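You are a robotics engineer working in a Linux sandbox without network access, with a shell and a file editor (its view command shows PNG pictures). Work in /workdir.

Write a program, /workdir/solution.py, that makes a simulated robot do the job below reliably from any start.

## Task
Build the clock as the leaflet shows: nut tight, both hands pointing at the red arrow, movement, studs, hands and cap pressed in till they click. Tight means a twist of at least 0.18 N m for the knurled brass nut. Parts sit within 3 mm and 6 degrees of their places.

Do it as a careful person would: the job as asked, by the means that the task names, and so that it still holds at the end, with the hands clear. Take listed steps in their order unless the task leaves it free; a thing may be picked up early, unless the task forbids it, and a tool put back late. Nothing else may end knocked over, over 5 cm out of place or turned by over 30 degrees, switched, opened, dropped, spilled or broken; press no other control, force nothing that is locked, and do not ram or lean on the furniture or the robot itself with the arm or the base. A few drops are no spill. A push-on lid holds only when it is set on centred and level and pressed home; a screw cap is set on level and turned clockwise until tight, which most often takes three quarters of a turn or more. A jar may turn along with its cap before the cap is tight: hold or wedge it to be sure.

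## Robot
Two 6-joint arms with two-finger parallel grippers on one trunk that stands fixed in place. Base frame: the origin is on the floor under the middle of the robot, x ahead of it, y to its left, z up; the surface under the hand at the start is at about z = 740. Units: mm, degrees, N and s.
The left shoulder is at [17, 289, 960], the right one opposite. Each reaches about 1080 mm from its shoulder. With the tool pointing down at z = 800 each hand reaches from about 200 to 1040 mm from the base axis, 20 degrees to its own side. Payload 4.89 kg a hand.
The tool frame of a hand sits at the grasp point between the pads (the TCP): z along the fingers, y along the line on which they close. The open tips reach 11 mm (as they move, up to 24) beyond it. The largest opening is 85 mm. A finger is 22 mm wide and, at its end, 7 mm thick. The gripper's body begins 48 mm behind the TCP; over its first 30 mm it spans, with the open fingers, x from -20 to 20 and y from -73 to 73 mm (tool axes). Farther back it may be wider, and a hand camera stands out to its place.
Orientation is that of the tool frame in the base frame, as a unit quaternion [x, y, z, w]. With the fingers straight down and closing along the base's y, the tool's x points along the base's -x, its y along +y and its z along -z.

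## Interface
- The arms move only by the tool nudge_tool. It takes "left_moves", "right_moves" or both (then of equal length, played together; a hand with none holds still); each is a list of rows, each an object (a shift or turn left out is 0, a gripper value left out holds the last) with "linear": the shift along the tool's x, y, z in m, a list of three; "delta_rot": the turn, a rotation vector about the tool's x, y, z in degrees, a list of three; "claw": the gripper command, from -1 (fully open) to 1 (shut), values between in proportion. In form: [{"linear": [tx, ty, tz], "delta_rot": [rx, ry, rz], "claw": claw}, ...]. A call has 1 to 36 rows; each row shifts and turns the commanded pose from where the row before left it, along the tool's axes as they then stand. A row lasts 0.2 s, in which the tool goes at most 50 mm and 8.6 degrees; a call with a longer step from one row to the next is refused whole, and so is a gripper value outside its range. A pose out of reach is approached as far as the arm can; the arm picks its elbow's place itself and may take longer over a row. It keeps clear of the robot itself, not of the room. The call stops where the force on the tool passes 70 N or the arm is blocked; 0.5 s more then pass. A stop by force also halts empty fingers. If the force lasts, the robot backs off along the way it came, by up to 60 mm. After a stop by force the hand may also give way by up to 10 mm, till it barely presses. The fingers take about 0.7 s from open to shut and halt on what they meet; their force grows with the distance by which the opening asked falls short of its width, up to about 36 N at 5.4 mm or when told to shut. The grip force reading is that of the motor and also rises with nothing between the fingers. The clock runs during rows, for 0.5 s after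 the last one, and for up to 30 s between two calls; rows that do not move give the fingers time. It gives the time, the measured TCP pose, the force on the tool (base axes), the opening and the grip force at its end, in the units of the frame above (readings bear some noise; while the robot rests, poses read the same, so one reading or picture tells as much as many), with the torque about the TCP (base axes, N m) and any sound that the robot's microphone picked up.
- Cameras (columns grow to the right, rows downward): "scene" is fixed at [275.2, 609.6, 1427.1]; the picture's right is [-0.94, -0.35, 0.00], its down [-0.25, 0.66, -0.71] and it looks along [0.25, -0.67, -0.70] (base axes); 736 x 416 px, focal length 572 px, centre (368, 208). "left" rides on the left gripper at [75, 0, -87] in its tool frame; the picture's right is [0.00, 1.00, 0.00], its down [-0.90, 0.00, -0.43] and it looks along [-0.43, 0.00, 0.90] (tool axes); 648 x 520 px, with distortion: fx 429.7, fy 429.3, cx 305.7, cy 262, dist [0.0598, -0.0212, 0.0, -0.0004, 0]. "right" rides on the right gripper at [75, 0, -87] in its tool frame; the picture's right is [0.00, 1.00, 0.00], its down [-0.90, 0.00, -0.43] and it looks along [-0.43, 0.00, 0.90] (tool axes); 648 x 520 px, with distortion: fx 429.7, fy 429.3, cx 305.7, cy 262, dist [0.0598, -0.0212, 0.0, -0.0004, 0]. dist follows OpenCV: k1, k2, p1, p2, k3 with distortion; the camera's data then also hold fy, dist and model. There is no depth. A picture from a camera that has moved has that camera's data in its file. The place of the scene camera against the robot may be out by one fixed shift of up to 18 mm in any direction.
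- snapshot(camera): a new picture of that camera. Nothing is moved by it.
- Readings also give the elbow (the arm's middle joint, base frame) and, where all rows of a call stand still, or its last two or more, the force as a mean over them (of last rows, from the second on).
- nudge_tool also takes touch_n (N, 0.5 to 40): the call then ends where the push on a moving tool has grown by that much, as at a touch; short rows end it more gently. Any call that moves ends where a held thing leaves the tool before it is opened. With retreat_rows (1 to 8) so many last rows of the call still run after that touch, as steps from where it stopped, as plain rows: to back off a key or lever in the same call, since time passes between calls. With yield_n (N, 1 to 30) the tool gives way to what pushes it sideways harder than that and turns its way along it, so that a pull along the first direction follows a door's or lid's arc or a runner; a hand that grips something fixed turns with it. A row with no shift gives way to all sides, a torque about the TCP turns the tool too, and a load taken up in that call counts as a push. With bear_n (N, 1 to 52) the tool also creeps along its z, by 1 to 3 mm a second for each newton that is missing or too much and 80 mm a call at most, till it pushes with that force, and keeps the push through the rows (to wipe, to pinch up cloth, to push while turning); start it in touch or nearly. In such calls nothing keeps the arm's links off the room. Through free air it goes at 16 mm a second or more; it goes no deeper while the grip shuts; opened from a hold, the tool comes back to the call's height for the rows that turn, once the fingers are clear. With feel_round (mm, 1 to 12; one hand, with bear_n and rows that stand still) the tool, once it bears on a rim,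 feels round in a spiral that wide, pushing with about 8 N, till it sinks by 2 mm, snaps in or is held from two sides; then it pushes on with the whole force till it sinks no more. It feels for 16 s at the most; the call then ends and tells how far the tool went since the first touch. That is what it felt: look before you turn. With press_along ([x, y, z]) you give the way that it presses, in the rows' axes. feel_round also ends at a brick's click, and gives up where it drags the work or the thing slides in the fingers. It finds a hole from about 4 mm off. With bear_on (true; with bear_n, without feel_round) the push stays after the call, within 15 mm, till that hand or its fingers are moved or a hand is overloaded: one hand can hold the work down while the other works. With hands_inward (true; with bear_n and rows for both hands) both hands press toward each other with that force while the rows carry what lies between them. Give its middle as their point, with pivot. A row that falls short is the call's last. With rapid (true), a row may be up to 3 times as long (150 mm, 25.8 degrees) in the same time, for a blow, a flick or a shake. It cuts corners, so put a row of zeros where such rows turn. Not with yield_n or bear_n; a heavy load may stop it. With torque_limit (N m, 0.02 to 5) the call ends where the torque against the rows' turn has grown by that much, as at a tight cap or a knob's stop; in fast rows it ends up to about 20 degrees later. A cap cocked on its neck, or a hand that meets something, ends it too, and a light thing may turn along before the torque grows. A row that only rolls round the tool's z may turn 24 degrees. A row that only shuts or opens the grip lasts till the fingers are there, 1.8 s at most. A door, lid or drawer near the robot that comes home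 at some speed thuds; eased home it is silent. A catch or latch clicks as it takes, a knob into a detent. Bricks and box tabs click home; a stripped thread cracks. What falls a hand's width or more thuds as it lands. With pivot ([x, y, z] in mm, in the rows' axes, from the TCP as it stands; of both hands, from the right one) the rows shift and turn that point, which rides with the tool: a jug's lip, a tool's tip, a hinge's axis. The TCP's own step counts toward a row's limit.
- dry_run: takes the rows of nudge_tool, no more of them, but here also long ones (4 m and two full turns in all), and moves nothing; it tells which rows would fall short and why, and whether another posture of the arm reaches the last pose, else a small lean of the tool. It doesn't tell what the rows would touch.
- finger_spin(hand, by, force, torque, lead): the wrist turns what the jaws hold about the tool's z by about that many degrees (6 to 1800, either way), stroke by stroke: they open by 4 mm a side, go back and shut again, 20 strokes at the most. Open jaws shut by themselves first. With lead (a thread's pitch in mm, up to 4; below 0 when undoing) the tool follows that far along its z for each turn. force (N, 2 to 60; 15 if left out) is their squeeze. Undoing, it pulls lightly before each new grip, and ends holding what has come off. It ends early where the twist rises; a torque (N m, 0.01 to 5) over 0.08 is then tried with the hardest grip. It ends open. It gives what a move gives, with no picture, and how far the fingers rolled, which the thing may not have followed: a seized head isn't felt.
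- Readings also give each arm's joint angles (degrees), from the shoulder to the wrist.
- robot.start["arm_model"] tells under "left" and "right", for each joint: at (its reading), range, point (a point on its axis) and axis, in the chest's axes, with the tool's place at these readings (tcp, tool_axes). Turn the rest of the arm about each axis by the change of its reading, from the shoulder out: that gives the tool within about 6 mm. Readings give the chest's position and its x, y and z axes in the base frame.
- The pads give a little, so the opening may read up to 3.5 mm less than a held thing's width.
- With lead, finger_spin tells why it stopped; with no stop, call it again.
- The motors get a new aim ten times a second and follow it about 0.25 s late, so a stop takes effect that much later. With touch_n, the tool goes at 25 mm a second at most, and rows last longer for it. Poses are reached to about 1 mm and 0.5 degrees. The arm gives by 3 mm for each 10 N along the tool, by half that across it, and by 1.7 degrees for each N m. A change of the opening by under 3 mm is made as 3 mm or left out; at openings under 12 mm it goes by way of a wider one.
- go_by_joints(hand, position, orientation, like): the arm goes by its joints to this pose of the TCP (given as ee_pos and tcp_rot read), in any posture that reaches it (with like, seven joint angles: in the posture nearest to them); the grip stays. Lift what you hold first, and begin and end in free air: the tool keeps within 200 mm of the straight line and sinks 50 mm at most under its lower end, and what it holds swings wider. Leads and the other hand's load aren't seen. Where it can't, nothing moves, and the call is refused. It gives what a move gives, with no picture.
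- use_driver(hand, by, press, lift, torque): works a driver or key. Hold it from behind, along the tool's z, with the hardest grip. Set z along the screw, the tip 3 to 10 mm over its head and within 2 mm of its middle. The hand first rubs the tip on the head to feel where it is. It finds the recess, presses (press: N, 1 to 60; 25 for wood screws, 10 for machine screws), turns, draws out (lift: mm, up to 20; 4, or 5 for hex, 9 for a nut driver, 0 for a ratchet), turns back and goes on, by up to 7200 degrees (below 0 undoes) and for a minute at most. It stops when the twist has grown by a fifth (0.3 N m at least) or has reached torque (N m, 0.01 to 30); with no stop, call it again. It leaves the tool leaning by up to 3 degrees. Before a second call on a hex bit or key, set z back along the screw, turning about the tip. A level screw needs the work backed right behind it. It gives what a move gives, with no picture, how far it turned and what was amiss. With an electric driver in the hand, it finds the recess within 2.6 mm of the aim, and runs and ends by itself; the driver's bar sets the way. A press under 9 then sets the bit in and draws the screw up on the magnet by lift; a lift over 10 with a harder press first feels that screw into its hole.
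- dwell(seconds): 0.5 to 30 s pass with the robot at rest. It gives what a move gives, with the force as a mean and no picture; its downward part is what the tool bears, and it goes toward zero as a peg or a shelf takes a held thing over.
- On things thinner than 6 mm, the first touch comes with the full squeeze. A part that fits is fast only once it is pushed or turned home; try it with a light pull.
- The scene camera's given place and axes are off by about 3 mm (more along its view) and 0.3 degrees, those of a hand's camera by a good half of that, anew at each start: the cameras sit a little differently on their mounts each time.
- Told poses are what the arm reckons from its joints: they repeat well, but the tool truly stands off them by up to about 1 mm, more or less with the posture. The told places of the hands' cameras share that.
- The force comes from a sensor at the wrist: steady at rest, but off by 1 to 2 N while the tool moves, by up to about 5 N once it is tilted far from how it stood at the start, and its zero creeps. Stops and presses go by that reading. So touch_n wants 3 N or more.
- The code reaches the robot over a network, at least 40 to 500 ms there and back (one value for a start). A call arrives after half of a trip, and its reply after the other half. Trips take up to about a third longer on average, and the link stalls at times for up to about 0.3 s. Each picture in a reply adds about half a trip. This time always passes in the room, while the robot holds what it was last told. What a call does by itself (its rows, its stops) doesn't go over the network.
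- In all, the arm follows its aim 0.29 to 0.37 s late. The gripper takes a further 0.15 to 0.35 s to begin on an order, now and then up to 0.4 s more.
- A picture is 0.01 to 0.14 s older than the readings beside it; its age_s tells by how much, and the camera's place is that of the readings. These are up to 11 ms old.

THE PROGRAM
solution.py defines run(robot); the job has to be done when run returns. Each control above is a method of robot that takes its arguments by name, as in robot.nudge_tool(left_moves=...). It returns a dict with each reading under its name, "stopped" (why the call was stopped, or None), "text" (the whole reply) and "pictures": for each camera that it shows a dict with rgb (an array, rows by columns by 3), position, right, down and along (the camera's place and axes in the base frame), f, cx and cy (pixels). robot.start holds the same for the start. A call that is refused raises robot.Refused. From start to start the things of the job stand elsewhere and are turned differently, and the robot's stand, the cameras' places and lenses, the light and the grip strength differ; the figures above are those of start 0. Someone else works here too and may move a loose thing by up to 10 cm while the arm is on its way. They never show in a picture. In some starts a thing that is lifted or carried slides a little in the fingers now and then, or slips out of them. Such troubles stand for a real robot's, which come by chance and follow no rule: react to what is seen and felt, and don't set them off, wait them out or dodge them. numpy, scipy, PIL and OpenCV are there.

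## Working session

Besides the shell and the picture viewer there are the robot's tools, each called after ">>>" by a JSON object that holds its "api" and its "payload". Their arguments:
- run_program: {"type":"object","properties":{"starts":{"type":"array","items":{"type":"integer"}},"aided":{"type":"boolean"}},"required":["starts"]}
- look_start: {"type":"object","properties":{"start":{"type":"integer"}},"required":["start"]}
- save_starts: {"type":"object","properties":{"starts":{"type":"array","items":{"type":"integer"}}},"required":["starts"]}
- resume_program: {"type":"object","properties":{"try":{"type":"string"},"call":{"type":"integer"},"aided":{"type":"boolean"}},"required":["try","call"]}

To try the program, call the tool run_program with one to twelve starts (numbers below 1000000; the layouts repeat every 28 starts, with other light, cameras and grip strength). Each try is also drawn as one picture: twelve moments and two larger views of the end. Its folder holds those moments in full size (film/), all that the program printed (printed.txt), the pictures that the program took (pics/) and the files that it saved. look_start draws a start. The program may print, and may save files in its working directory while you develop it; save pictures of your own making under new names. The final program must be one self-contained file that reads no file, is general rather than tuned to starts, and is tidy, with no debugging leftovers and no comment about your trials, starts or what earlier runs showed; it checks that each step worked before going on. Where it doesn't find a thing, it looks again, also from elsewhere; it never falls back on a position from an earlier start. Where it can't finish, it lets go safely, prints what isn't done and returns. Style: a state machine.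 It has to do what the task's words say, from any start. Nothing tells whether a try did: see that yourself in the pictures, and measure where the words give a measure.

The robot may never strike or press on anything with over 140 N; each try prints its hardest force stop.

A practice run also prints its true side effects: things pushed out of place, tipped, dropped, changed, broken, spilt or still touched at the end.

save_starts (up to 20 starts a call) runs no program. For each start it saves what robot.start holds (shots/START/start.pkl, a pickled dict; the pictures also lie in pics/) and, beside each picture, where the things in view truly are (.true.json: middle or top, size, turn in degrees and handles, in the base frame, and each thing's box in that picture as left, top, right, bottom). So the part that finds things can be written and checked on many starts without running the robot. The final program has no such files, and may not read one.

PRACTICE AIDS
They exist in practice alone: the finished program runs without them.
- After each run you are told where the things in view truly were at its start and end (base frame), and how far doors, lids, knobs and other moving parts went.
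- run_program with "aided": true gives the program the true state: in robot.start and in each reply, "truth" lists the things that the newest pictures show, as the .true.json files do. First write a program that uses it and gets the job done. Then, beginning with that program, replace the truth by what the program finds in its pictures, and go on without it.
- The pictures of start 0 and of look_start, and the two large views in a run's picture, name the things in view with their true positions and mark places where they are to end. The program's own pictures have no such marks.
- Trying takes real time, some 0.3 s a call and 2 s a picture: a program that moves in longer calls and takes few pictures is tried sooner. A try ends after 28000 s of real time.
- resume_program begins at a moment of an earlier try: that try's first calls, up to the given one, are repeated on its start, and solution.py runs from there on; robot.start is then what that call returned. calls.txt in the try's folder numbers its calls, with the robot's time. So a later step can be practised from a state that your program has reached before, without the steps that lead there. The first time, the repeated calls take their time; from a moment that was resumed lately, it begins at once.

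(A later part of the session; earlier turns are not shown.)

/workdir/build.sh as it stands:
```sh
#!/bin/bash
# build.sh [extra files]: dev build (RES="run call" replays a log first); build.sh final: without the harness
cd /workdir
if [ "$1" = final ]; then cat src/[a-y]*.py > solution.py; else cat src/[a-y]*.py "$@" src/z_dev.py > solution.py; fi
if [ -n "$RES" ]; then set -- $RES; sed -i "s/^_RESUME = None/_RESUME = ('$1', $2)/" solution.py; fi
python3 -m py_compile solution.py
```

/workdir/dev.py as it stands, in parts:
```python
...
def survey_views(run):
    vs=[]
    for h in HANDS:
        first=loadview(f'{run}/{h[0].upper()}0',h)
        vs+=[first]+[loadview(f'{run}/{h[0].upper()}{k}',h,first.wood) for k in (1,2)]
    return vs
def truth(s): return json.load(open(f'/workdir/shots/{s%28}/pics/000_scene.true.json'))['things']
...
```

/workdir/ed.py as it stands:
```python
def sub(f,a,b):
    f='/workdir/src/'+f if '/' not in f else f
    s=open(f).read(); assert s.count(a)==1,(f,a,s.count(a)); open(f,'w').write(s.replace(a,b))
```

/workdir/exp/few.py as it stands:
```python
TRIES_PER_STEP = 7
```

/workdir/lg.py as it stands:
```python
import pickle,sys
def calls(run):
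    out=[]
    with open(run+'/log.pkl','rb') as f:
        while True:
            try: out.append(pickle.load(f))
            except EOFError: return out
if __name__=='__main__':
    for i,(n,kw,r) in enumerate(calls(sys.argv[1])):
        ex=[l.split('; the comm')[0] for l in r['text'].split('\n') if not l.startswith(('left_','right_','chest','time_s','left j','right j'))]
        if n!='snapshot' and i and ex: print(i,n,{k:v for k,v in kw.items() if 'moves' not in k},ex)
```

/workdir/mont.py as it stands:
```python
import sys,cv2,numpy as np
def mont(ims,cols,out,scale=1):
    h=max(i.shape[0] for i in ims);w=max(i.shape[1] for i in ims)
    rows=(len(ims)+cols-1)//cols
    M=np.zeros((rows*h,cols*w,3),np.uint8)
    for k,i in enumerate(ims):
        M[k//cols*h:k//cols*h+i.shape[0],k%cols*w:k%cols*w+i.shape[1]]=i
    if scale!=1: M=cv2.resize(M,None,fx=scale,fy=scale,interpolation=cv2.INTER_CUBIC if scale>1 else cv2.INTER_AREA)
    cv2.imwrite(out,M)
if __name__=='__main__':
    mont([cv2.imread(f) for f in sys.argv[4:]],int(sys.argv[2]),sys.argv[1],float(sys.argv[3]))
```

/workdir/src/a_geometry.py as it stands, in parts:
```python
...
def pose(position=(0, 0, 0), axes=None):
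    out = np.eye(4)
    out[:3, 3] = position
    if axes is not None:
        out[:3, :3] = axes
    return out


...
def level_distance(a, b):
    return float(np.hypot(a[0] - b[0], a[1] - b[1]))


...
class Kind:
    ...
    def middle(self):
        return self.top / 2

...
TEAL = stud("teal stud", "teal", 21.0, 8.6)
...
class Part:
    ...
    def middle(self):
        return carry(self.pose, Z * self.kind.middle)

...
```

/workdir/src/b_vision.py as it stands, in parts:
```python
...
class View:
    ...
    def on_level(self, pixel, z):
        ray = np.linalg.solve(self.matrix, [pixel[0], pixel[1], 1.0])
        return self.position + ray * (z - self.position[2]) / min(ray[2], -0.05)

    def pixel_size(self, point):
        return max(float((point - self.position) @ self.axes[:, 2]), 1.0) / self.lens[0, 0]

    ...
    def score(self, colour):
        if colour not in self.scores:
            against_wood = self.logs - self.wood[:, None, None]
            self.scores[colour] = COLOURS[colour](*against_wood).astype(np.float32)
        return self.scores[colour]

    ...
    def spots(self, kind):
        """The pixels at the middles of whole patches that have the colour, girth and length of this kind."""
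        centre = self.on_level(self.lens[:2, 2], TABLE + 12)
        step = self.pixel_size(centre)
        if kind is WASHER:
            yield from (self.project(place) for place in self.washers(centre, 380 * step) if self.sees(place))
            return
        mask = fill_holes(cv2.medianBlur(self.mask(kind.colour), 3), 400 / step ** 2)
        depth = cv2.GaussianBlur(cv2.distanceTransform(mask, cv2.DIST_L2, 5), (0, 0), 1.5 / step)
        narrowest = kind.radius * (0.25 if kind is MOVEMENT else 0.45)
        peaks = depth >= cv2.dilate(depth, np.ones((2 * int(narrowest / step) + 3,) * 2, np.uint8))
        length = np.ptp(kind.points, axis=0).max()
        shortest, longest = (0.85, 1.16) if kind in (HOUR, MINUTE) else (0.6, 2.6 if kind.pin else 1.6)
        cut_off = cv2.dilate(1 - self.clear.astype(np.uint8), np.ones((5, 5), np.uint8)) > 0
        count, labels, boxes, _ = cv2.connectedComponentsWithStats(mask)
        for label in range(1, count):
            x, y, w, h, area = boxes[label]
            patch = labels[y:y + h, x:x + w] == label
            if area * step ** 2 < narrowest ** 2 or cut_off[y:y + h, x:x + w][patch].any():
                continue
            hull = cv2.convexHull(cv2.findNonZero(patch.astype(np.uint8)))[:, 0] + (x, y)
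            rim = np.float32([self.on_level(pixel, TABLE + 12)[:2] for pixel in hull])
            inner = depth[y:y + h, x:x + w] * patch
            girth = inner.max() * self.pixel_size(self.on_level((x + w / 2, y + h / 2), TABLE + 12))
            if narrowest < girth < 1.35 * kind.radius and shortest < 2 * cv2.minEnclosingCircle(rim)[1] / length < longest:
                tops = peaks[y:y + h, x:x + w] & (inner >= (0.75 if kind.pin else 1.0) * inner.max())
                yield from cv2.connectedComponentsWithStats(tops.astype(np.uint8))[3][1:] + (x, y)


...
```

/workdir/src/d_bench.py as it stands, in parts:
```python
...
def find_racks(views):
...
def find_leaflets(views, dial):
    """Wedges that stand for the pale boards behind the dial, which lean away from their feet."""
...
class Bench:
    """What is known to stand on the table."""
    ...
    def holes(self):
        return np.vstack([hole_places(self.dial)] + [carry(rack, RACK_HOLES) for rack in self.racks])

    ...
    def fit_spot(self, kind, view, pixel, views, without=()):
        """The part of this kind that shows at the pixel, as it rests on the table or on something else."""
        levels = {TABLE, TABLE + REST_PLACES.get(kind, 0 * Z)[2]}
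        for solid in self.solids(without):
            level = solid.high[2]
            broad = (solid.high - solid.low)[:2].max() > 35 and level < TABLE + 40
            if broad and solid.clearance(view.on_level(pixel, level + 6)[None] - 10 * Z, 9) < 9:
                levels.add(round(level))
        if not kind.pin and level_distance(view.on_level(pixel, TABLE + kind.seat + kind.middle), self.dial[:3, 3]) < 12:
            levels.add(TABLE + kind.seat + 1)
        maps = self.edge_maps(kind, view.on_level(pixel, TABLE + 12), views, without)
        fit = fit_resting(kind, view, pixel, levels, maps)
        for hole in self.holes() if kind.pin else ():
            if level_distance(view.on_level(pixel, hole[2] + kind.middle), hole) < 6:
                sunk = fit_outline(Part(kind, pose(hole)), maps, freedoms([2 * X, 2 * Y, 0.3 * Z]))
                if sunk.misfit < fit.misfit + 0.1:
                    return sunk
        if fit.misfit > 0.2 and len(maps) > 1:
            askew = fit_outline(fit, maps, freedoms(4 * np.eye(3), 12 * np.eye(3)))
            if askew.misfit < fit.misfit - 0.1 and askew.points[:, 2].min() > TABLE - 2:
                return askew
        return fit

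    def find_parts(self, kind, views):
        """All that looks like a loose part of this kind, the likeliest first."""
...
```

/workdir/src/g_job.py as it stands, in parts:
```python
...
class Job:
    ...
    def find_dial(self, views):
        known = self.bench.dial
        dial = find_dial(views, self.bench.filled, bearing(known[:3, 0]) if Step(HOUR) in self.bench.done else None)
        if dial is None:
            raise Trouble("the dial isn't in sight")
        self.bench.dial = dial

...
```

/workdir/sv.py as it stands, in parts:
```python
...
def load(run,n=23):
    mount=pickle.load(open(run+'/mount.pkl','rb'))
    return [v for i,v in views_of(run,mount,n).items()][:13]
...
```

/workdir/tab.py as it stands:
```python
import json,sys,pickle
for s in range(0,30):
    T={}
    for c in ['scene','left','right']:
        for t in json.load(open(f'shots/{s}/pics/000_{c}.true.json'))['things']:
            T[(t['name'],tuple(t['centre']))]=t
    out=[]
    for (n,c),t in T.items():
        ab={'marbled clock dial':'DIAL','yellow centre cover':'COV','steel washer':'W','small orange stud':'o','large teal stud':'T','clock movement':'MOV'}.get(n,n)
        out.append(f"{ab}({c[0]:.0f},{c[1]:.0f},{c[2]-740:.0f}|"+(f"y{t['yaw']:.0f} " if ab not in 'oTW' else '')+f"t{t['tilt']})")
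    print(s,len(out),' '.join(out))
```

```bash
cd /workdir; python3 sv.py 023_start7; python3 tab.py 7 2>/dev/null | head -30
```

```text
start 7 t 25.5 racks [([653.0, 198.0], -92), ([661.0, -220.0], 90)] rest [ 784. -235.] leaf [[[911.0, -228.0], [857.0, 198.0]], [[1150.0, -405.0], [1154.0, -225.0]], [[905.0, 396.0], [905.0, 570.0]], [[1151.0, 213.0], [1149.0, 363.0]]]
   18 cov(778,255,5 t0 m0.08 d0) mov(763,147,27 t0 m0.16 d2) tea(683,-177,29 t180 m0.06 d9 WRONG t0) tea(547,132,10 t0 m0.06 d1) tea(674,156,29 t180 m0.08 d9 WRONG t0) tea(565,-321,10 t0 m0.09 d1) ora(693,-394,10 t180 m0.02) ora(674,198,20 t0 m0.05 d1) ora(676,240,20 t0 m0.05 d0) ora(646,274,8 t92 m0.05 d2) ora(659,-342,10 t180 m0.06 d1) ora(597,146,8 t92 m0.07 d2) ora(587,-174,8 t92 m0.08 d1) ora(682,-220,20 t0 m0.08 d1) nut(791,-379,4 t0 m0.05) hou(775,-184,19 t0 m0.13) min(786,-230,19 t0 m0.14) was(784,-287,19 t0 m0.04 d1)
0 16 DIAL(656,-22,8|y179 t0) COV(690,269,5|y112 t0) W(709,-291,18|t0) o(473,234,8|t92) T(454,76,10|t0) o(496,138,8|t92) o(558,288,8|t92) o(625,186,8|t92) T(583,138,20|t0) o(436,-141,10|t180) o(541,-220,20|t0) T(488,-285,10|t0) T(583,-178,20|t0) o(583,-220,20|t0) o(616,-259,8|t92) MOV(723,139,18|y-15 t90)
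1 16 DIAL(572,23,8|y-90 t0) COV(402,67,5|y-56 t0) W(675,-215,18|t0) o(488,303,8|t92) T(401,192,10|t0) o(362,120,8|t92) o(619,260,8|t92) o(583,230,20|t0) T(679,161,10|t0) o(474,-132,8|t92) o(542,-167,20|t0) T(481,-302,10|t0) T(576,-118,20|t0) o(583,-160,20|t0) o(590,-201,20|t0) MOV(773,185,26|y-69 t0)
2 16 DIAL(702,-34,8|y-85 t0) COV(442,274,5|y109 t0) W(714,-294,18|t0) o(480,251,8|t92) T(481,118,20|t0) o(449,48,8|t92) o(634,196,8|t92) o(521,106,20|t0) T(619,145,10|t0) o(495,-177,8|t92) o(541,-220,20|t0) T(579,-319,10|t0) T(583,-178,20|t0) o(618,-245,8|t92) o(583,-262,20|t0) MOV(760,190,18|y66 t90)
3 16 DIAL(768,24,8|y-85 t0) COV(908,386,5|y-36 t0) W(830,-276,18|t0) o(614,303,8|t92) T(691,230,20|t0) o(657,177,8|t92) o(733,272,20|t0) o(768,258,8|t92) T(733,188,20|t0) o(624,-78,8|t92) o(601,-154,8|t92) T(586,-208,10|t0) T(725,-116,20|t0) o(727,-158,20|t0) o(734,-249,10|t180) MOV(857,204,18|y-30 t90)
4 16 DIAL(634,36,8|y-86 t0) COV(738,285,5|y-94 t0) W(685,-234,18|t0) o(551,318,8|t92) T(496,264,20|t0) o(498,155,8|t92) o(712,293,18|t92) o(568,232,8|t92) T(633,219,10|t0) o(539,-115,8|t92) o(487,-191,8|t92) T(562,-281,10|t0) T(598,-144,20|t0) o(598,-186,20|t0) o(599,-228,20|t0) MOV(716,199,18|y0 t90)
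5 16 DIAL(486,-8,8|y-84 t0) COV(761,210,5|y-36 t0) W(751,-242,18|t0) o(563,272,8|t92) T(528,203,10|t0) o(591,138,20|t0) o(686,289,8|t92) o(633,180,20|t0) T(798,8,10|t0) o(554,-160,8|t92) o(556,-224,8|t92) T(480,-176,10|t0) T(691,-53,10|t0) o(665,-216,10|t180) o(672,-304,10|t180) MOV(633,9,18|y53 t90)
6 16 DIAL(777,19,8|y171 t0) COV(476,245,5|y-22 t0) W(804,-270,18|t0) o(661,250,20|t0) T(510,76,10|t0) o(671,167,20|t0) o(702,255,20|t0) o(743,220,8|t92) T(713,172,20|t0) o(604,-115,8|t92) o(641,-170,20|t0) T(462,-225,10|t0) T(683,-128,20|t0) o(683,-170,20|t0) o(710,-264,8|t92) MOV(827,206,18|y60 t90)
7 16 DIAL(695,-23,8|y19 t0) COV(778,255,5|y-178 t0) W(784,-287,18|t0) o(645,276,8|t92) T(548,133,10|t0) o(596,147,8|t92) o(676,240,20|t0) o(675,198,20|t0) T(674,156,20|t0) o(588,-174,8|t92) o(607,-231,8|t92) T(566,-321,10|t0) T(683,-178,20|t0) o(683,-220,20|t0) o(659,-341,10|t180) MOV(764,149,26|y-67 t0)
8 16 DIAL(670,23,8|y-175 t0) COV(842,22,5|y-39 t0) W(875,-219,18|t0) o(607,302,8|t92) T(633,226,20|t0) o(632,184,20|t0) o(755,322,8|t92) o(788,239,8|t92) T(800,194,10|t0) o(617,-122,8|t92) o(612,-165,8|t92) T(690,-203,20|t0) T(774,-116,10|t92) o(733,-162,20|t0) o(771,-250,10|t180) MOV(849,113,18|y115 t90)
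9 16 DIAL(741,36,8|y86 t0) COV(774,321,5|y-81 t0) W(776,-227,18|t0) o(629,272,20|t0) T(630,230,20|t0) o(570,194,8|t92) o(752,313,18|t92) o(720,226,8|t92) T(755,181,10|t0) o(595,-116,8|t92) o(599,-190,8|t92) T(589,-241,10|t0) T(694,-109,20|t0) o(693,-151,20|t0) o(705,-269,10|t180) MOV(818,205,18|y-88 t90)
10 16 DIAL(605,32,8|y-92 t0) COV(755,88,5|y177 t0) W(722,-244,18|t0) o(487,323,8|t92) T(398,175,10|t0) o(455,190,8|t92) o(629,294,8|t92) o(583,230,20|t0) T(583,188,20|t0) o(492,-99,8|t92) o(485,-142,10|t180) T(453,-104,10|t0) T(583,-93,10|t0) o(613,-180,8|t92) o(613,-261,8|t92) MOV(679,178,18|y139 t90)
11 16 DIAL(589,-16,8|y85 t0) COV(750,37,5|y-139 t0) W(788,-293,18|t0) o(525,207,8|t92) T(589,187,20|t0) o(526,156,8|t92) o(658,297,8|t92) o(663,199,8|t92) T(640,156,20|t0) o(600,-167,8|t92) o(522,-232,10|t180) T(567,-298,19|t6) T(666,-186,10|t92) o(670,-226,8|t92) o(666,-279,10|t180) MOV(733,191,26|y-85 t0)
12 16 DIAL(660,-23,8|y-88 t0) COV(706,233,5|y-9 t0) W(713,-314,18|t0) o(486,239,8|t92) T(541,180,20|t0) o(473,137,8|t92) o(635,239,8|t92) o(641,195,8|t92) T(583,138,20|t0) o(484,-197,8|t92) o(546,-228,20|t0) T(456,-331,10|t0) T(592,-191,20|t0) o(588,-233,20|t0) o(597,-316,8|t92) MOV(670,124,18|y-132 t90)
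13 16 DIAL(804,-40,8|y179 t0) COV(802,235,5|y134 t0) W(785,-330,18|t0) o(639,280,8|t92) T(517,108,10|t0) o(588,141,8|t92) o(668,259,8|t92) o(722,168,8|t92) T(683,138,20|t0) o(572,-188,10|t180) o(625,-263,20|t0) T(535,-151,10|t0) T(661,-77,10|t0) o(667,-262,20|t0) o(668,-304,20|t0) MOV(654,24,18|y-46 t90)
14 16 DIAL(705,39,8|y-171 t0) COV(815,272,5|y-115 t0) W(727,-260,18|t0) o(592,328,8|t92) T(496,191,10|t0) o(498,150,8|t92) o(668,268,8|t92) o(633,230,20|t0) T(633,188,20|t0) o(602,-145,20|t0) o(500,-191,8|t92) T(493,-136,10|t0) T(644,-144,20|t0) o(644,-186,20|t0) o(645,-228,20|t0) MOV(706,211,18|y-155 t90)
15 16 DIAL(577,47,8|y0 t0) COV(800,314,5|y-6 t0) W(810,-223,18|t0) o(587,320,7|t58) T(590,236,20|t0) o(598,195,20|t0) o(607,350,8|t92) o(631,244,20|t0) T(639,203,20|t0) o(561,-88,8|t92) o(591,-170,20|t0) T(478,-205,10|t0) T(633,-128,20|t0) o(633,-170,20|t0) o(642,-251,8|t92) MOV(799,171,18|y-22 t90)
16 16 DIAL(834,-37,8|y-96 t0) COV(837,180,5|y30 t0) W(856,-288,18|t0) o(603,217,8|t92) T(606,171,10|t0) o(645,28,8|t92) o(715,272,20|t0) o(732,233,20|t0) T(749,195,20|t0) o(637,-128,8|t92) o(609,-235,8|t92) T(656,-251,10|t92) T(737,-181,20|t0) o(737,-223,20|t0) o(690,-362,10|t180) MOV(733,107,26|y-71 t0)
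17 16 DIAL(765,-34,8|y-177 t0) COV(542,20,5|y84 t0) W(827,-311,18|t0) o(634,231,20|t0) T(475,123,10|t0) o(606,115,8|t92) o(676,231,20|t0) o(710,210,8|t92) T(675,147,20|t0) o(490,-64,8|t92) o(570,-247,8|t92) T(647,-184,10|t0) T(565,-72,20|t0) o(602,-117,8|t92) o(569,-156,20|t0) MOV(741,123,18|y72 t90)
18 16 DIAL(605,48,8|y-90 t0) COV(834,308,5|y143 t0) W(765,-232,18|t0) o(562,350,8|t92) T(464,250,10|t0) o(524,200,8|t92) o(682,330,8|t92) o(687,226,8|t92) T(633,188,20|t0) o(547,-75,10|t180) o(529,-177,10|t180) T(608,-263,20|t0) T(661,-94,10|t0) o(644,-215,20|t0) o(650,-257,20|t0) MOV(764,101,18|y-176 t90)
19 16 DIAL(673,25,8|y-89 t0) COV(752,271,5|y-32 t0) W(738,-219,18|t0) o(574,317,8|t92) T(431,159,10|t0) o(588,184,20|t0) o(664,255,8|t92) o(667,214,8|t92) T(630,184,20|t0) o(533,-74,8|t92) o(540,-148,10|t180) T(368,-82,10|t0) T(672,-125,10|t92) o(633,-170,20|t0) o(633,-212,20|t0) MOV(729,182,18|y-174 t90)
20 16 DIAL(794,26,8|y81 t0) COV(691,359,5|y111 t0) W(835,-233,18|t0) o(653,322,8|t92) T(552,267,10|t0) o(640,208,8|t92) o(752,312,8|t92) o(732,223,20|t0) T(733,181,20|t0) o(618,-112,8|t92) o(653,-155,10|t180) T(615,-231,10|t0) T(733,-128,20|t0) o(733,-170,20|t0) o(733,-212,20|t0) MOV(839,215,18|y134 t90)
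21 16 DIAL(722,22,8|y-102 t0) COV(515,97,5|y-20 t0) W(754,-235,18|t0) o(530,322,8|t92) T(579,220,20|t0) o(524,159,8|t92) o(648,309,8|t92) o(621,219,20|t0) T(683,183,10|t180) o(507,-75,8|t92) o(501,-153,10|t180) T(530,-275,10|t0) T(653,-162,20|t0) o(650,-204,20|t0) o(636,-291,10|t180) MOV(793,232,18|y25 t90)
22 16 DIAL(692,15,8|y-86 t0) COV(538,205,5|y-159 t0) W(764,-259,18|t0) o(615,313,8|t92) T(627,203,20|t0) o(541,137,8|t92) o(660,253,20|t0) o(704,235,7|t58) T(676,170,20|t0) o(538,-99,8|t92) o(558,-157,8|t92) T(591,-212,20|t0) T(672,-120,10|t92) o(633,-170,20|t0) o(674,-234,10|t180) MOV(777,246,18|y-85 t90)
23 16 DIAL(471,45,8|y-6 t0) COV(708,292,5|y-177 t0) W(741,-205,18|t0) o(530,302,8|t92) T(552,250,10|t92) o(506,211,8|t92) o(638,333,8|t92) o(673,233,8|t92) T(633,188,20|t0) o(514,-122,8|t92) o(547,-153,10|t180) T(462,-168,10|t0) T(634,-137,20|t0) o(634,-179,20|t0) o(666,-225,10|t180) MOV(780,47,18|y64 t90)
24 16 DIAL(697,-66,8|y-91 t0) COV(649,247,5|y-150 t0) W(694,-381,18|t0) o(463,180,8|t92) T(464,139,10|t180) o(479,34,8|t92) o(562,179,20|t0) o(564,137,20|t0) T(567,95,20|t0) o(471,-200,8|t92) o(532,-292,20|t0) T(446,-322,10|t0) T(571,-247,20|t0) o(573,-289,20|t0) o(564,-367,8|t92) MOV(688,96,18|y-175 t90)
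25 16 DIAL(626,-38,8|y93 t0) COV(815,-22,5|y-91 t0) W(798,-252,18|t0) o(597,256,8|t92) T(593,167,20|t0) o(593,94,8|t92) o(660,236,8|t92) o(754,213,8|t92) T(706,127,10|t0) o(641,-178,20|t0) o(594,-198,8|t92) T(531,-270,10|t0) T(683,-178,20|t0) o(719,-236,8|t92) o(706,-294,10|t180) MOV(780,147,18|y74 t90)
26 16 DIAL(616,-55,8|y3 t0) COV(681,229,5|y-142 t0) W(784,-280,18|t0) o(616,261,8|t92) T(520,140,20|t0) o(532,100,20|t0) o(643,201,8|t92) o(684,136,8|t92) T(735,113,10|t0) o(532,-199,8|t92) o(520,-246,8|t92) T(583,-314,20|t0) T(628,-231,20|t0) o(661,-311,8|t92) o(625,-315,20|t0) MOV(764,-48,18|y-110 t90)
27 16 DIAL(816,-75,8|y92 t0) COV(839,243,5|y-139 t0) W(849,-321,18|t0) o(650,235,8|t92) T(686,168,20|t0) o(644,-2,8|t92) o(724,213,20|t0) o(728,172,20|t0) T(621,-45,10|t0) o(600,-210,8|t92) o(645,-249,8|t92) T(569,-333,10|t0) T(741,-227,20|t0) o(740,-269,20|t0) o(700,-348,10|t180) MOV(856,96,18|y157 t90)
28 16 DIAL(656,-22,8|y179 t0) COV(690,269,5|y112 t0) W(709,-290,18|t0) o(473,234,8|t92) T(454,76,10|t0) o(496,138,8|t92) o(558,288,8|t92) o(625,186,8|t92) T(583,138,20|t0) o(436,-141,10|t180) o(541,-220,20|t0) T(489,-285,10|t0) T(583,-178,20|t0) o(583,-220,20|t0) o(616,-259,8|t92) MOV(723,139,18|y-15 t90)
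29 16 DIAL(572,23,8|y-90 t0) COV(402,67,5|y-56 t0) W(675,-215,18|t0) o(488,303,8|t92) T(401,192,10|t0) o(362,120,8|t92) o(619,260,8|t92) o(583,230,20|t0) T(679,161,10|t0) o(474,-132,8|t92) o(542,-167,20|t0) T(481,-302,10|t0) T(576,-118,20|t0) o(583,-160,20|t0) o(590,-201,20|t0) MOV(773,185,26|y-69 t0)
```

View /workdir/v/m.png

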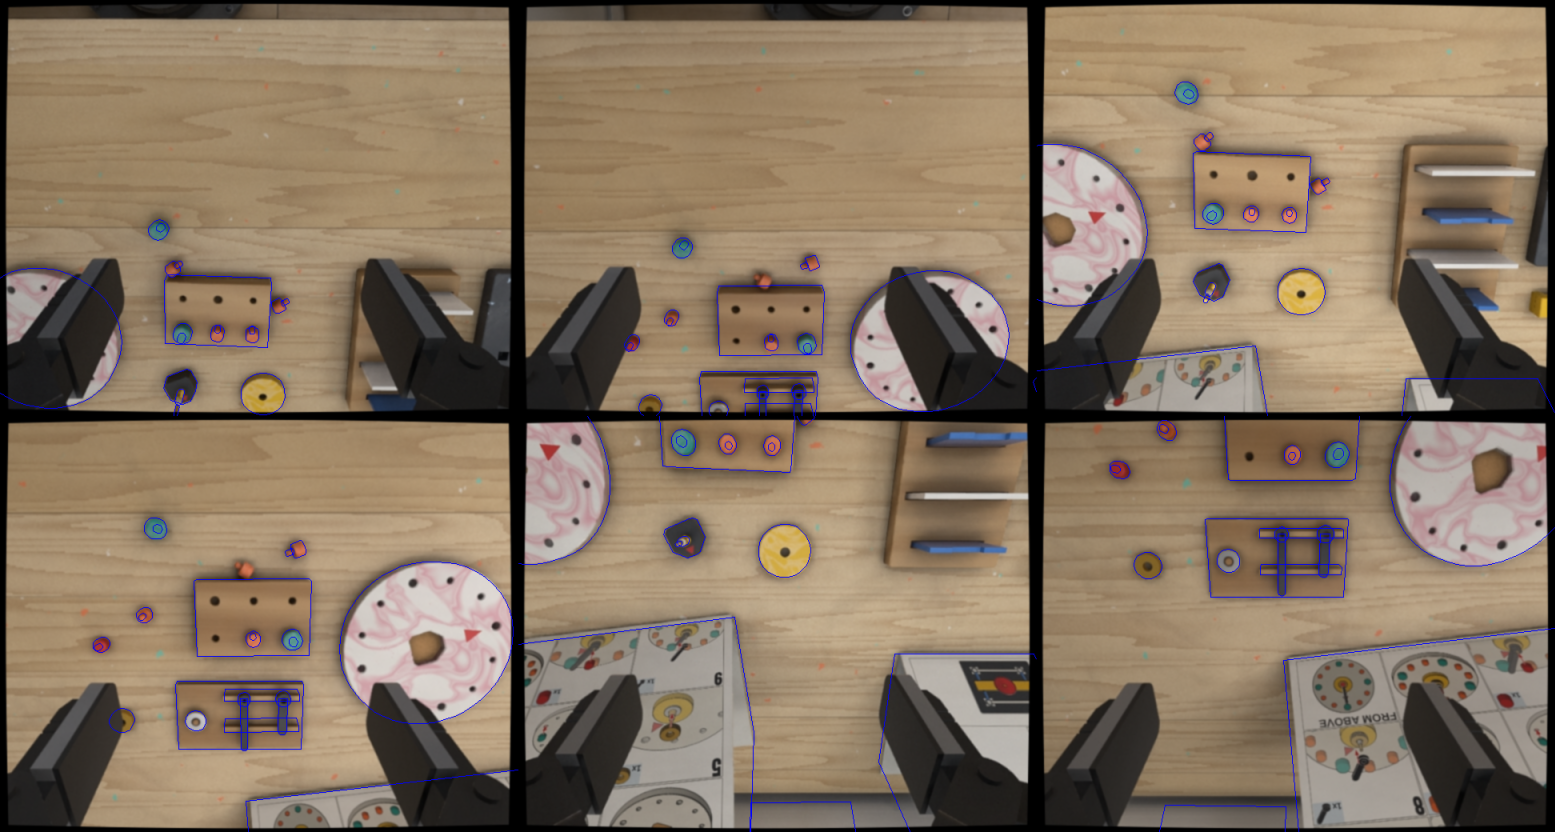

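```bash
cd /workdir; ls runs | tr '\n' ' ' | cut -c1-1500; cat > t.py <<'E'
from sv import *
import matplotlib; matplotlib.use('Agg'); import matplotlib.pyplot as plt
sets=[('006_start%d'%s,s,survey_views('runs/006_start%d'%s)) for s in range(1,13)]
for r in ('022_start16','022_start23','022_start27','023_start0','023_start1','023_start2','023_start7'): sets.append((r,int(r.split('start')[1]),load('runs/'+r)))
rows=[]
for name,s,vs in sets:
    T=truth(s); O=[np.array(t['centre']) for t in T if 'orange' in t['name']]; D=np.array(T[0]['centre'])
    for v in vs:
        L=v.logs-v.wood[:,None,None]
        m=np.uint8((L[0]>0.3)&v.clear); m=cv2.erode(m,np.ones((5,5),np.uint8))
        n,lab,st,ce=cv2.connectedComponentsWithStats(m)
        for k in range(1,n):
            p=v.on_level(ce[k],750); a=st[k,4]*v.pixel_size(p)**2
            if a<40 or a>400 or p[0]>D[0]+110 and abs(p[1])<260 or abs(p[1])>480 or p[0]>900: continue
            c=np.median(L[:,lab==k],axis=1)
            kind='o' if min(level_distance(p,o) for o in O)<14 else 'a' if level_distance(p,D)<70 else '?'
            rows.append((name,v.hand,kind,*c,*v.wood))
pickle.dump(rows,open('v/cols.pkl','wb'))
f,ax=plt.subplots(1,2,figsize=(14,6))
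for k,c in (('o','orange'),('a','blue'),('?','k')):
    A=np.array([r[3:] for r in rows if r[2]==k]); ax[0].plot(A[:,0],A[:,1],'.',color=c,ms=3); ax[1].plot(A[:,0],A[:,2],'.',color=c,ms=3)
x=np.linspace(.25,1.2,2); ax[0].plot(x,.02+.08*x,'r'); ax[0].plot(x,x*0-.07,'g')
ax[0].grid();ax[1].grid(); plt.tight_layout(); plt.savefig('v/m.png',dpi=80)
E
python3 t.py
```

```text
002_start1 004_start0 005_start0 006_start1 006_start10 006_start11 006_start12 006_start2 006_start3 006_start4 006_start5 006_start6 006_start7 006_start8 006_start9 007_start0 008_start0 008_start1 008_start12 008_start4 009_start0 010_start7 011_start7 012_start7 013_start7 014_start7 015_start7 016_start7 017_start7 018_start7 019_start7 020_start7 021_start7 022_start0 022_start16 022_start23 022_start27 023_start0 023_start1 023_start2 023_start7 Traceback (most recent call last):
  File "/workdir/t.py", line 2, in <module>
    import matplotlib; matplotlib.use('Agg'); import matplotlib.pyplot as plt
    ^^^^^^^^^^^^^^^^^
ModuleNotFoundError: No module named 'matplotlib'
```

View /workdir/v/m.png

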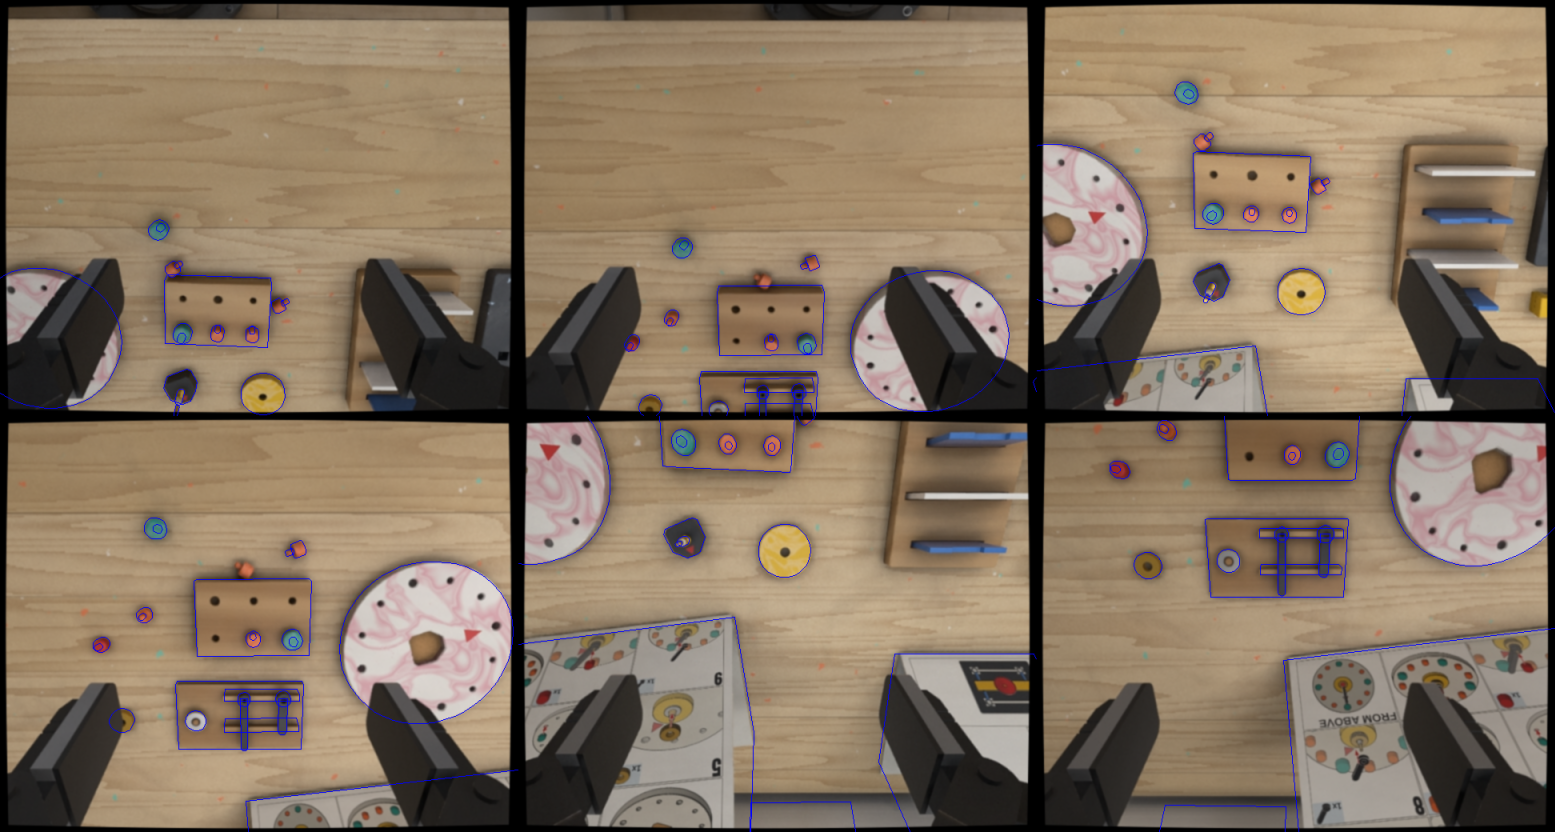

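```bash
cd /workdir; sed -i '/matplotlib/d; /^f,ax/,$d' t.py; cat >> t.py <<'E'
im=np.full((500,1200,3),255,np.uint8)
P=lambda x,y,k:(int(600*k+x*500),int((250-y*500) if k==0 else -y*330+50))
for k in (0,1):
    for g in np.arange(-1.4,1.3,0.2):
        cv2.line(im,P(0,g,k),P(1.15,g,k),(220,220,220)); cv2.putText(im,'%.1f'%g,P(0,g,k),0,.4,(0,0,0))
        if g>0: cv2.line(im,P(g,-1.4,k),P(g,1,k),(220,220,220)); cv2.putText(im,'%.1f'%g,(P(g,0,k)[0],495),0,.4,(0,0,0))
    for r in rows: cv2.circle(im,P(r[3],r[4+k],k),2,{'o':(0,140,255),'a':(255,0,0),'?':(0,0,0)}[r[2]],-1)
cv2.line(im,P(.42,.02+.08*.42,0),P(1.1,.02+.088,0),(0,0,255)); cv2.line(im,P(.25,-.07,0),P(1.1,-.07,0),(0,160,0))
cv2.imwrite('v/m.png',im)
E
python3 t.py
```

```text
(no output)
```

View /workdir/v/m.png

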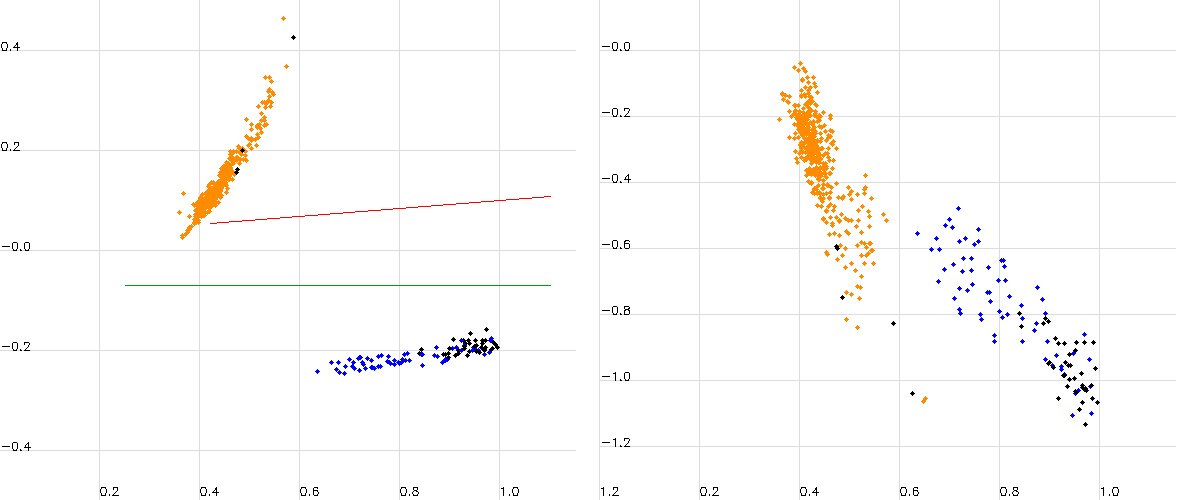

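```bash
cd /workdir; cat > e1.py <<'E'
from ed import sub
sub('b_vision.py','''            if area * step ** 2 < narrowest ** 2 or cut_off[y:y + h, x:x + w][patch].any():
                continue
''','''            hollow = np.median(self.score(kind.colour)[y:y + h, x:x + w][patch]) < 0.02
            if area * step ** 2 < narrowest ** 2 or hollow or cut_off[y:y + h, x:x + w][patch].any():
                continue
''')
E
python3 e1.py; cat > t.py <<'E'
from sv import *
vs=load('runs/023_start7')
b=Bench(); b.dial=find_dial(vs[-6:]); b.racks=find_racks(vs); b.leaflets=find_leaflets(vs,b.dial)
fo=fit_outline
def spy(part,maps,fr,rounds=10):
    r=fo(part,maps,fr,rounds)
    if rounds==10: print('   fit',part.pose[:3,3].round(),r.pose[:3,3].round(1),r.tilt,r.misfit)
    return r
import dev; dev.fit_outline=spy
print([ (p.middle.round(),p.tilt,round(p.misfit,2)) for p in b.find_parts(TEAL,vs)]); print(b.holes()[12:].round())
E
python3 t.py
```

```text
   fit [ 682. -178.  758.] [ 683.2 -177.8  758.2] 0.0 0.15874407442093647
   fit [672. 155. 758.] [673.9 156.6 758.3] 0.0 0.22064178322662942
[(array([ 683., -177.,  765.]), 180.0, 0.06), (array([547., 132., 754.]), 0.0, 0.06), (array([674., 156., 765.]), 180.0, 0.08), (array([ 565., -321.,  754.]), 0.0, 0.09)]
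[[ 634.  240.  758.]
 [ 675.  239.  758.]
 [ 632.  198.  758.]
 [ 674.  197.  758.]
 [ 630.  156.  758.]
 [ 672.  155.  758.]
 [ 682. -262.  758.]
 [ 640. -262.  758.]
 [ 682. -220.  758.]
 [ 640. -220.  758.]
 [ 682. -178.  758.]
 [ 640. -178.  758.]]
```

```bash
cd /workdir; python3 - <<'E'
from ed import sub
sub('d_bench.py','if sunk.misfit < fit.misfit + 0.1:','if sunk.misfit < max(0.3, fit.misfit + 0.1):')
E
python3 sv.py 023_start7 023_start1 022_start27 022_start16 | cut -c1-900; echo "AIMED_TWIST = 0.6" > exp/hard.py; ./build.sh exp/trace.py exp/few.py exp/hard.py
```

```text
start 7 t 23.9 racks [([653.0, 198.0], -92), ([661.0, -220.0], 90)] rest [ 784. -235.] leaf [[[911.0, -228.0], [857.0, 198.0]], [[1150.0, -405.0], [1154.0, -225.0]], [[905.0, 396.0], [905.0, 570.0]], [[1151.0, 213.0], [1149.0, 363.0]]]
   19 cov(778,255,5 t0 m0.08 d0) mov(763,147,27 t0 m0.16 d2) tea(547,132,10 t0 m0.06 d1) tea(565,-321,10 t0 m0.09 d1) tea(683,-178,20 t0 m0.16 d0) tea(674,157,20 t0 m0.22 d1) ora(674,198,20 t0 m0.05 d1) ora(676,240,20 t0 m0.05 d0) ora(646,274,8 t92 m0.05 d2) ora(659,-342,10 t180 m0.06 d1) ora(597,146,8 t92 m0.07 d2) ora(587,-174,8 t92 m0.08 d1) ora(682,-220,20 t0 m0.08 d1) ora(609,-228,10 t0 m0.16 d4 WRONG t92) cap(693,-394,7 t0 m0.05) nut(791,-379,4 t0 m0.05) hou(775,-184,19 t0 m0.13) min(786,-230,19 t0 m0.14) was(784,-287,19 t0 m0.04 d1)
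start 1 t 24.3 racks [([562.0, 229.0], 90), ([562.0, -161.0], -79)] rest [ 676. -163.] leaf [[[776.0, -315.0], [752.0, 114.0]], [[1052.0, 129.0], [1049.0, 402.0]], [[803.0, 447.0], [805.0, 573.0]]]
   19 cov(401,66,5 t0 m0.09 d1) mov(772,183,26 t0 m0.09 d3) tea(400,191,10 t180 m0.02 d2 WRONG t0) tea(481,-302,10 t0 m0.05 d0) tea(679,160,10 t0 m0.06 d1) tea(576,-118,20 t0 m0.12 d1) ora(542,-166,20 t0 m0.02 d1) ora(361,119,8 t92 m0.02 d1) ora(590,-201,20 t0 m0.03 d0) ora(473,-133,8 t92 m0.04 d1) ora(489,302,8 t92 m0.05 d2) ora(617,261,8 t92 m0.08 d2) ora(583,-159,20 t0 m0.09 d1) ora(583,229,20 t0 m0.11 d1) cap(686,-308,7 t0 m0.04) nut(576,-279,4 t0 m0.03) hou(667,-112,19 t0 m0.16) min(682,-154,4 t0 m0.18) was(676,-215,19 t0 m0.02 d1)
start 27 t 22.1 racks [([705.0, 169.0], 96), ([717.0, -269.0], 88)] rest [ 847. -271.] leaf [[[935.0, -336.0], [966.0, 102.0]], [[957.0, 516.0], [957.0, 588.0]]]
   19 cov(839,243,4 t0 m0.08 d1) mov(857,94,17 t90 m0.25 d3) tea(741,-227,20 t0 m0.07 d0) tea(569,-334,10 t0 m0.10 d1) tea(686,168,20 t0 m0.11 d0) tea(621,-47,10 t0 m0.16 d2) ora(699,-348,10 t180 m0.05 d1) ora(739,-270,20 t0 m0.08 d1) ora(728,172,20 t0 m0.09 d0) ora(645,-248,8 t92 m0.10 d1) ora(723,213,20 t0 m0.10 d1) ora(651,235,7 t92 m0.15 d2) ora(599,-211,7 t92 m0.15 d1) ora(645,-2,8 t92 m0.17 d1) cap(740,-417,6 t0 m0.07) nut(593,-399,4 t0 m0.05) hou(836,-221,20 t0 m0.19) min(849,-266,19 t0 m0.18) was(848,-322,18 t0 m0.03 d1)
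start 16 t 20.9 racks [([711.0, 224.0], 114), ([714.0, -222.0], 89)] rest [ 856. -237.] leaf [[[978.0, -204.0], [976.0, 192.0]], [[957.0, 513.0], [957.0, 594.0]]]
   19 cov(837,179,5 t0 m0.06 d1) mov(733,105,26 t0 m0.31 d2) tea(748,194,20 t0 m0.06 d1) tea(737,-180,20 t0 m0.09 d1) tea(605,170,10 t0 m0.13 d1) tea(656,-250,11 t92 m0.14 d1) ora(731,233,20 t0 m0.02 d1) ora(714,271,20 t0 m0.03 d1) ora(689,-361,10 t180 m0.04 d2) ora(736,-222,20 t0 m0.04 d1) ora(609,-234,8 t92 m0.06 d1) ora(601,218,8 t92 m0.06 d2) ora(646,27,8 t92 m0.07 d1) ora(637,-129,8 t92 m0.07 d1) cap(607,-370,6 t0 m0.07) nut(655,-365,4 t0 m0.08) hou(847,-186,20 t0 m0.14) min(858,-231,19 t0 m0.17) was(855,-288,18 t0 m0.04 d1)
```

>>> {"api": "run_program", "payload": {"starts": [0,1,7,15], "aided": true}}

```text
start 0: the program ran to its end; ended at 1115 s after 516 calls; force stops 1, the hardest at 70 N; side effects: none; picture: runs/024_start0/film.png
truly, at the start (base frame, mm): marbled clock dial middle [656.0, -22.0, 748.0], turned 179.0 degrees; yellow centre cover middle [690.0, 269.0, 745.0], turned 112.0 degrees; steel washer middle [709.0, -291.0, 758.0], turned -80.0 degrees; small orange stud middle [473.0, 234.0, 748.0], turned -94.0 degrees; large teal stud middle [454.0, 76.0, 750.0], turned -92.0 degrees; small orange stud middle [496.0, 138.0, 748.0], turned 57.0 degrees; small orange stud middle [558.0, 288.0, 748.0], turned 142.0 degrees; small orange stud middle [625.0, 186.0, 748.0], turned 29.0 degrees; large teal stud middle [583.0, 138.0, 760.0], turned -90.0 degrees; small orange stud middle [436.0, -141.0, 750.0], turned 143.0 degrees; small orange stud middle [541.0, -220.0, 760.0], turned -90.0 degrees; large teal stud middle [488.0, -285.0, 750.0], turned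 53.0 degrees; large teal stud middle [583.0, -178.0, 760.0], turned -90.0 degrees; small orange stud middle [583.0, -220.0, 760.0], turned -90.0 degrees; small orange stud middle [616.0, -259.0, 748.0], turned -166.0 degrees; clock movement middle [723.0, 139.0, 758.0], turned -15.0 degrees
truly, at the end (base frame, mm): marbled clock dial middle [655.0, -22.0, 748.0], turned 178.0 degrees; yellow centre cover middle [654.0, -22.0, 762.0], turned 79.0 degrees; small orange stud middle [723.0, 14.0, 758.0], turned 60.0 degrees; large teal stud middle [657.0, 55.0, 758.0], turned -78.0 degrees; small orange stud middle [695.0, 43.0, 758.0], turned 92.0 degrees; small orange stud middle [720.0, -63.0, 758.0], turned 111.0 degrees; small orange stud middle [589.0, 18.0, 758.0], turned 151.0 degrees; large teal stud middle [578.0, -20.0, 758.0], turned -92.0 degrees; small orange stud middle [618.0, 45.0, 758.0], turned -39.0 degrees; small orange stud middle [587.0, -59.0, 758.0], turned -31.0 degrees; large teal stud middle [732.0, -25.0, 758.0], turned 66.0 degrees; large teal stud middle [653.0, -99.0, 758.0], turned -90.0 degrees; small orange stud middle [615.0, -88.0, 758.0], turned -76.0 degrees; small orange stud middle [692.0, -90.0, 758.0], turned -157.0 degrees; clock movement middle [655.0, -22.0, 773.0], turned 178.0 degrees; knurled brass nut middle [655.0, -22.0, 774.0], turned 119.0 degrees
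real time 1473 s, cpu 107 s

start 1: the program ran to its end; ended at 928 s after 519 calls; force stops 0; side effects: none; picture: runs/024_start1/film.png
truly, at the start (base frame, mm): marbled clock dial middle [572.0, 23.0, 748.0], turned -90.0 degrees; yellow centre cover middle [402.0, 67.0, 745.0], turned -56.0 degrees; steel washer middle [675.0, -215.0, 758.0], turned -90.0 degrees; small orange stud middle [488.0, 303.0, 748.0], turned -54.0 degrees; large teal stud middle [401.0, 192.0, 750.0], turned 75.0 degrees; small orange stud middle [362.0, 120.0, 748.0], turned -8.0 degrees; small orange stud middle [619.0, 260.0, 748.0], turned 116.0 degrees; small orange stud middle [583.0, 230.0, 760.0], turned -90.0 degrees; large teal stud middle [679.0, 161.0, 750.0], turned 72.0 degrees; small orange stud middle [474.0, -132.0, 748.0], turned 144.0 degrees; small orange stud middle [542.0, -167.0, 760.0], turned -81.0 degrees; large teal stud middle [481.0, -302.0, 750.0], turned 8.0 degrees; large teal stud middle [576.0, -118.0, 760.0], turned -81.0 degrees; small orange stud middle [583.0, -160.0, 760.0], turned -81.0 degrees; small orange stud middle [590.0, -201.0, 760.0], turned -81.0 degrees; clock movement middle [773.0, 185.0, 766.0], turned -69.0 degrees
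truly, at the end (base frame, mm): marbled clock dial middle [571.0, 23.0, 748.0], turned -90.0 degrees; yellow centre cover middle [570.0, 23.0, 762.0], turned -57.0 degrees; steel washer middle [570.0, 22.0, 769.0], turned -79.0 degrees; small orange stud middle [610.0, 89.0, 758.0], turned 120.0 degrees; large teal stud middle [571.0, 100.0, 758.0], turned 154.0 degrees; small orange stud middle [533.0, 89.0, 758.0], turned 89.0 degrees; small orange stud middle [638.0, 61.0, 758.0], turned 88.0 degrees; small orange stud middle [532.0, -44.0, 758.0], turned -92.0 degrees; large teal stud middle [570.0, -54.0, 758.0], turned 56.0 degrees; small orange stud middle [504.0, 61.0, 758.0], turned -116.0 degrees; small orange stud middle [609.0, -44.0, 758.0], turned -87.0 degrees; large teal stud middle [494.0, 23.0, 758.0], turned 38.0 degrees; large teal stud middle [648.0, 22.0, 758.0], turned -81.0 degrees; small orange stud middle [637.0, -16.0, 758.0], turned -81.0 degrees; small orange stud middle [504.0, -16.0, 758.0], turned -22.0 degrees; knurled brass nut middle [571.0, 23.0, 774.0], turned -29.0 degrees
real time 1311 s, cpu 110 s

start 7: the program ran to its end; ended at 976 s after 439 calls; force stops 0; side effects: none; picture: runs/024_start7/film.png
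truly, at the start (base frame, mm): marbled clock dial middle [695.0, -23.0, 748.0], turned 19.0 degrees; yellow centre cover middle [778.0, 255.0, 745.0], turned -178.0 degrees; steel washer middle [784.0, -287.0, 758.0], turned -90.0 degrees; small orange stud middle [645.0, 276.0, 748.0], turned 19.0 degrees; large teal stud middle [548.0, 133.0, 750.0], turned 2.0 degrees; small orange stud middle [596.0, 147.0, 748.0], turned -52.0 degrees; small orange stud middle [676.0, 240.0, 760.0], turned -92.0 degrees; small orange stud middle [675.0, 198.0, 760.0], turned -92.0 degrees; large teal stud middle [674.0, 156.0, 760.0], turned -92.0 degrees; small orange stud middle [588.0, -174.0, 748.0], turned 111.0 degrees; small orange stud middle [607.0, -231.0, 748.0], turned 57.0 degrees; large teal stud middle [566.0, -321.0, 750.0], turned 27.0 degrees; large teal stud middle [683.0, -178.0, 760.0], turned -90.0 degrees; small orange stud middle [683.0, -220.0, 760.0], turned -90.0 degrees; small orange stud middle [659.0, -341.0, 750.0], turned -142.0 degrees; clock movement middle [764.0, 149.0, 766.0], turned -67.0 degrees
truly, at the end (base frame, mm): marbled clock dial middle [691.0, -23.0, 748.0], turned 18.0 degrees; yellow centre cover middle [691.0, -23.0, 762.0], turned 154.0 degrees; small orange stud middle [675.0, -99.0, 758.0], turned 111.0 degrees; large teal stud middle [715.0, -97.0, 758.0], turned -11.0 degrees; small orange stud middle [616.0, -7.0, 758.0], turned 168.0 degrees; small orange stud middle [766.0, -40.0, 758.0], turned -119.0 degrees; small orange stud middle [743.0, 34.0, 758.0], turned -104.0 degrees; large teal stud middle [765.0, 0.0, 758.0], turned -89.0 degrees; small orange stud middle [748.0, -75.0, 758.0], turned -92.0 degrees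; small orange stud middle [607.0, -231.0, 748.0], turned 57.0 degrees; large teal stud middle [618.0, -47.0, 758.0], turned 60.0 degrees; large teal stud middle [668.0, 50.0, 758.0], turned -87.0 degrees; small orange stud middle [708.0, 52.0, 758.0], turned -72.0 degrees; small orange stud middle [639.0, -80.0, 758.0], turned -22.0 degrees; clock movement middle [691.0, -23.0, 773.0], turned 18.0 degrees; knurled brass nut middle [691.0, -23.0, 774.0], turned 89.0 degrees
real time 1293 s, cpu 106 s

start 15: the program ran to its end; ended at 954 s after 449 calls; force stops 0; side effects: none; picture: runs/024_start15/film.png
truly, at the start (base frame, mm): marbled clock dial middle [577.0, 47.0, 748.0], turned 0.0 degrees; yellow centre cover middle [800.0, 314.0, 745.0], turned -6.0 degrees; steel washer middle [810.0, -223.0, 758.0], turned -85.0 degrees; small orange stud middle [587.0, 320.0, 747.0], turned 143.0 degrees; large teal stud middle [590.0, 236.0, 760.0], turned -79.0 degrees; small orange stud middle [598.0, 195.0, 760.0], turned -79.0 degrees; small orange stud middle [607.0, 350.0, 748.0], turned 14.0 degrees; small orange stud middle [631.0, 244.0, 760.0], turned -79.0 degrees; large teal stud middle [639.0, 203.0, 760.0], turned -79.0 degrees; small orange stud middle [561.0, -88.0, 748.0], turned -52.0 degrees; small orange stud middle [591.0, -170.0, 760.0], turned -90.0 degrees; large teal stud middle [478.0, -205.0, 750.0], turned 105.0 degrees; large teal stud middle [633.0, -128.0, 760.0], turned -90.0 degrees; small orange stud middle [633.0, -170.0, 760.0], turned -90.0 degrees; small orange stud middle [642.0, -251.0, 748.0], turned 71.0 degrees; clock movement middle [799.0, 171.0, 758.0], turned -22.0 degrees
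truly, at the end (base frame, mm): marbled clock dial middle [575.0, 46.0, 748.0], turned 0.0 degrees; yellow centre cover middle [574.0, 46.0, 762.0], turned -38.0 degrees; small orange stud middle [587.0, 320.0, 747.0], turned 143.0 degrees; large teal stud middle [575.0, -31.0, 758.0], turned -93.0 degrees; small orange stud middle [613.0, 113.0, 758.0], turned -78.0 degrees; small orange stud middle [508.0, 84.0, 758.0], turned 146.0 degrees; small orange stud middle [641.0, 85.0, 758.0], turned -93.0 degrees; large teal stud middle [574.0, 123.0, 758.0], turned -93.0 degrees; small orange stud middle [536.0, -21.0, 758.0], turned -113.0 degrees; small orange stud middle [641.0, 8.0, 758.0], turned -90.0 degrees; large teal stud middle [498.0, 46.0, 758.0], turned 122.0 degrees; large teal stud middle [652.0, 46.0, 758.0], turned -89.0 degrees; small orange stud middle [613.0, -21.0, 758.0], turned -88.0 degrees; small orange stud middle [508.0, 7.0, 758.0], turned -15.0 degrees; clock movement middle [575.0, 46.0, 773.0], turned -1.0 degrees; knurled brass nut middle [575.0, 46.0, 774.0], turned -174.0 degrees
real time 1309 s, cpu 104 s
```

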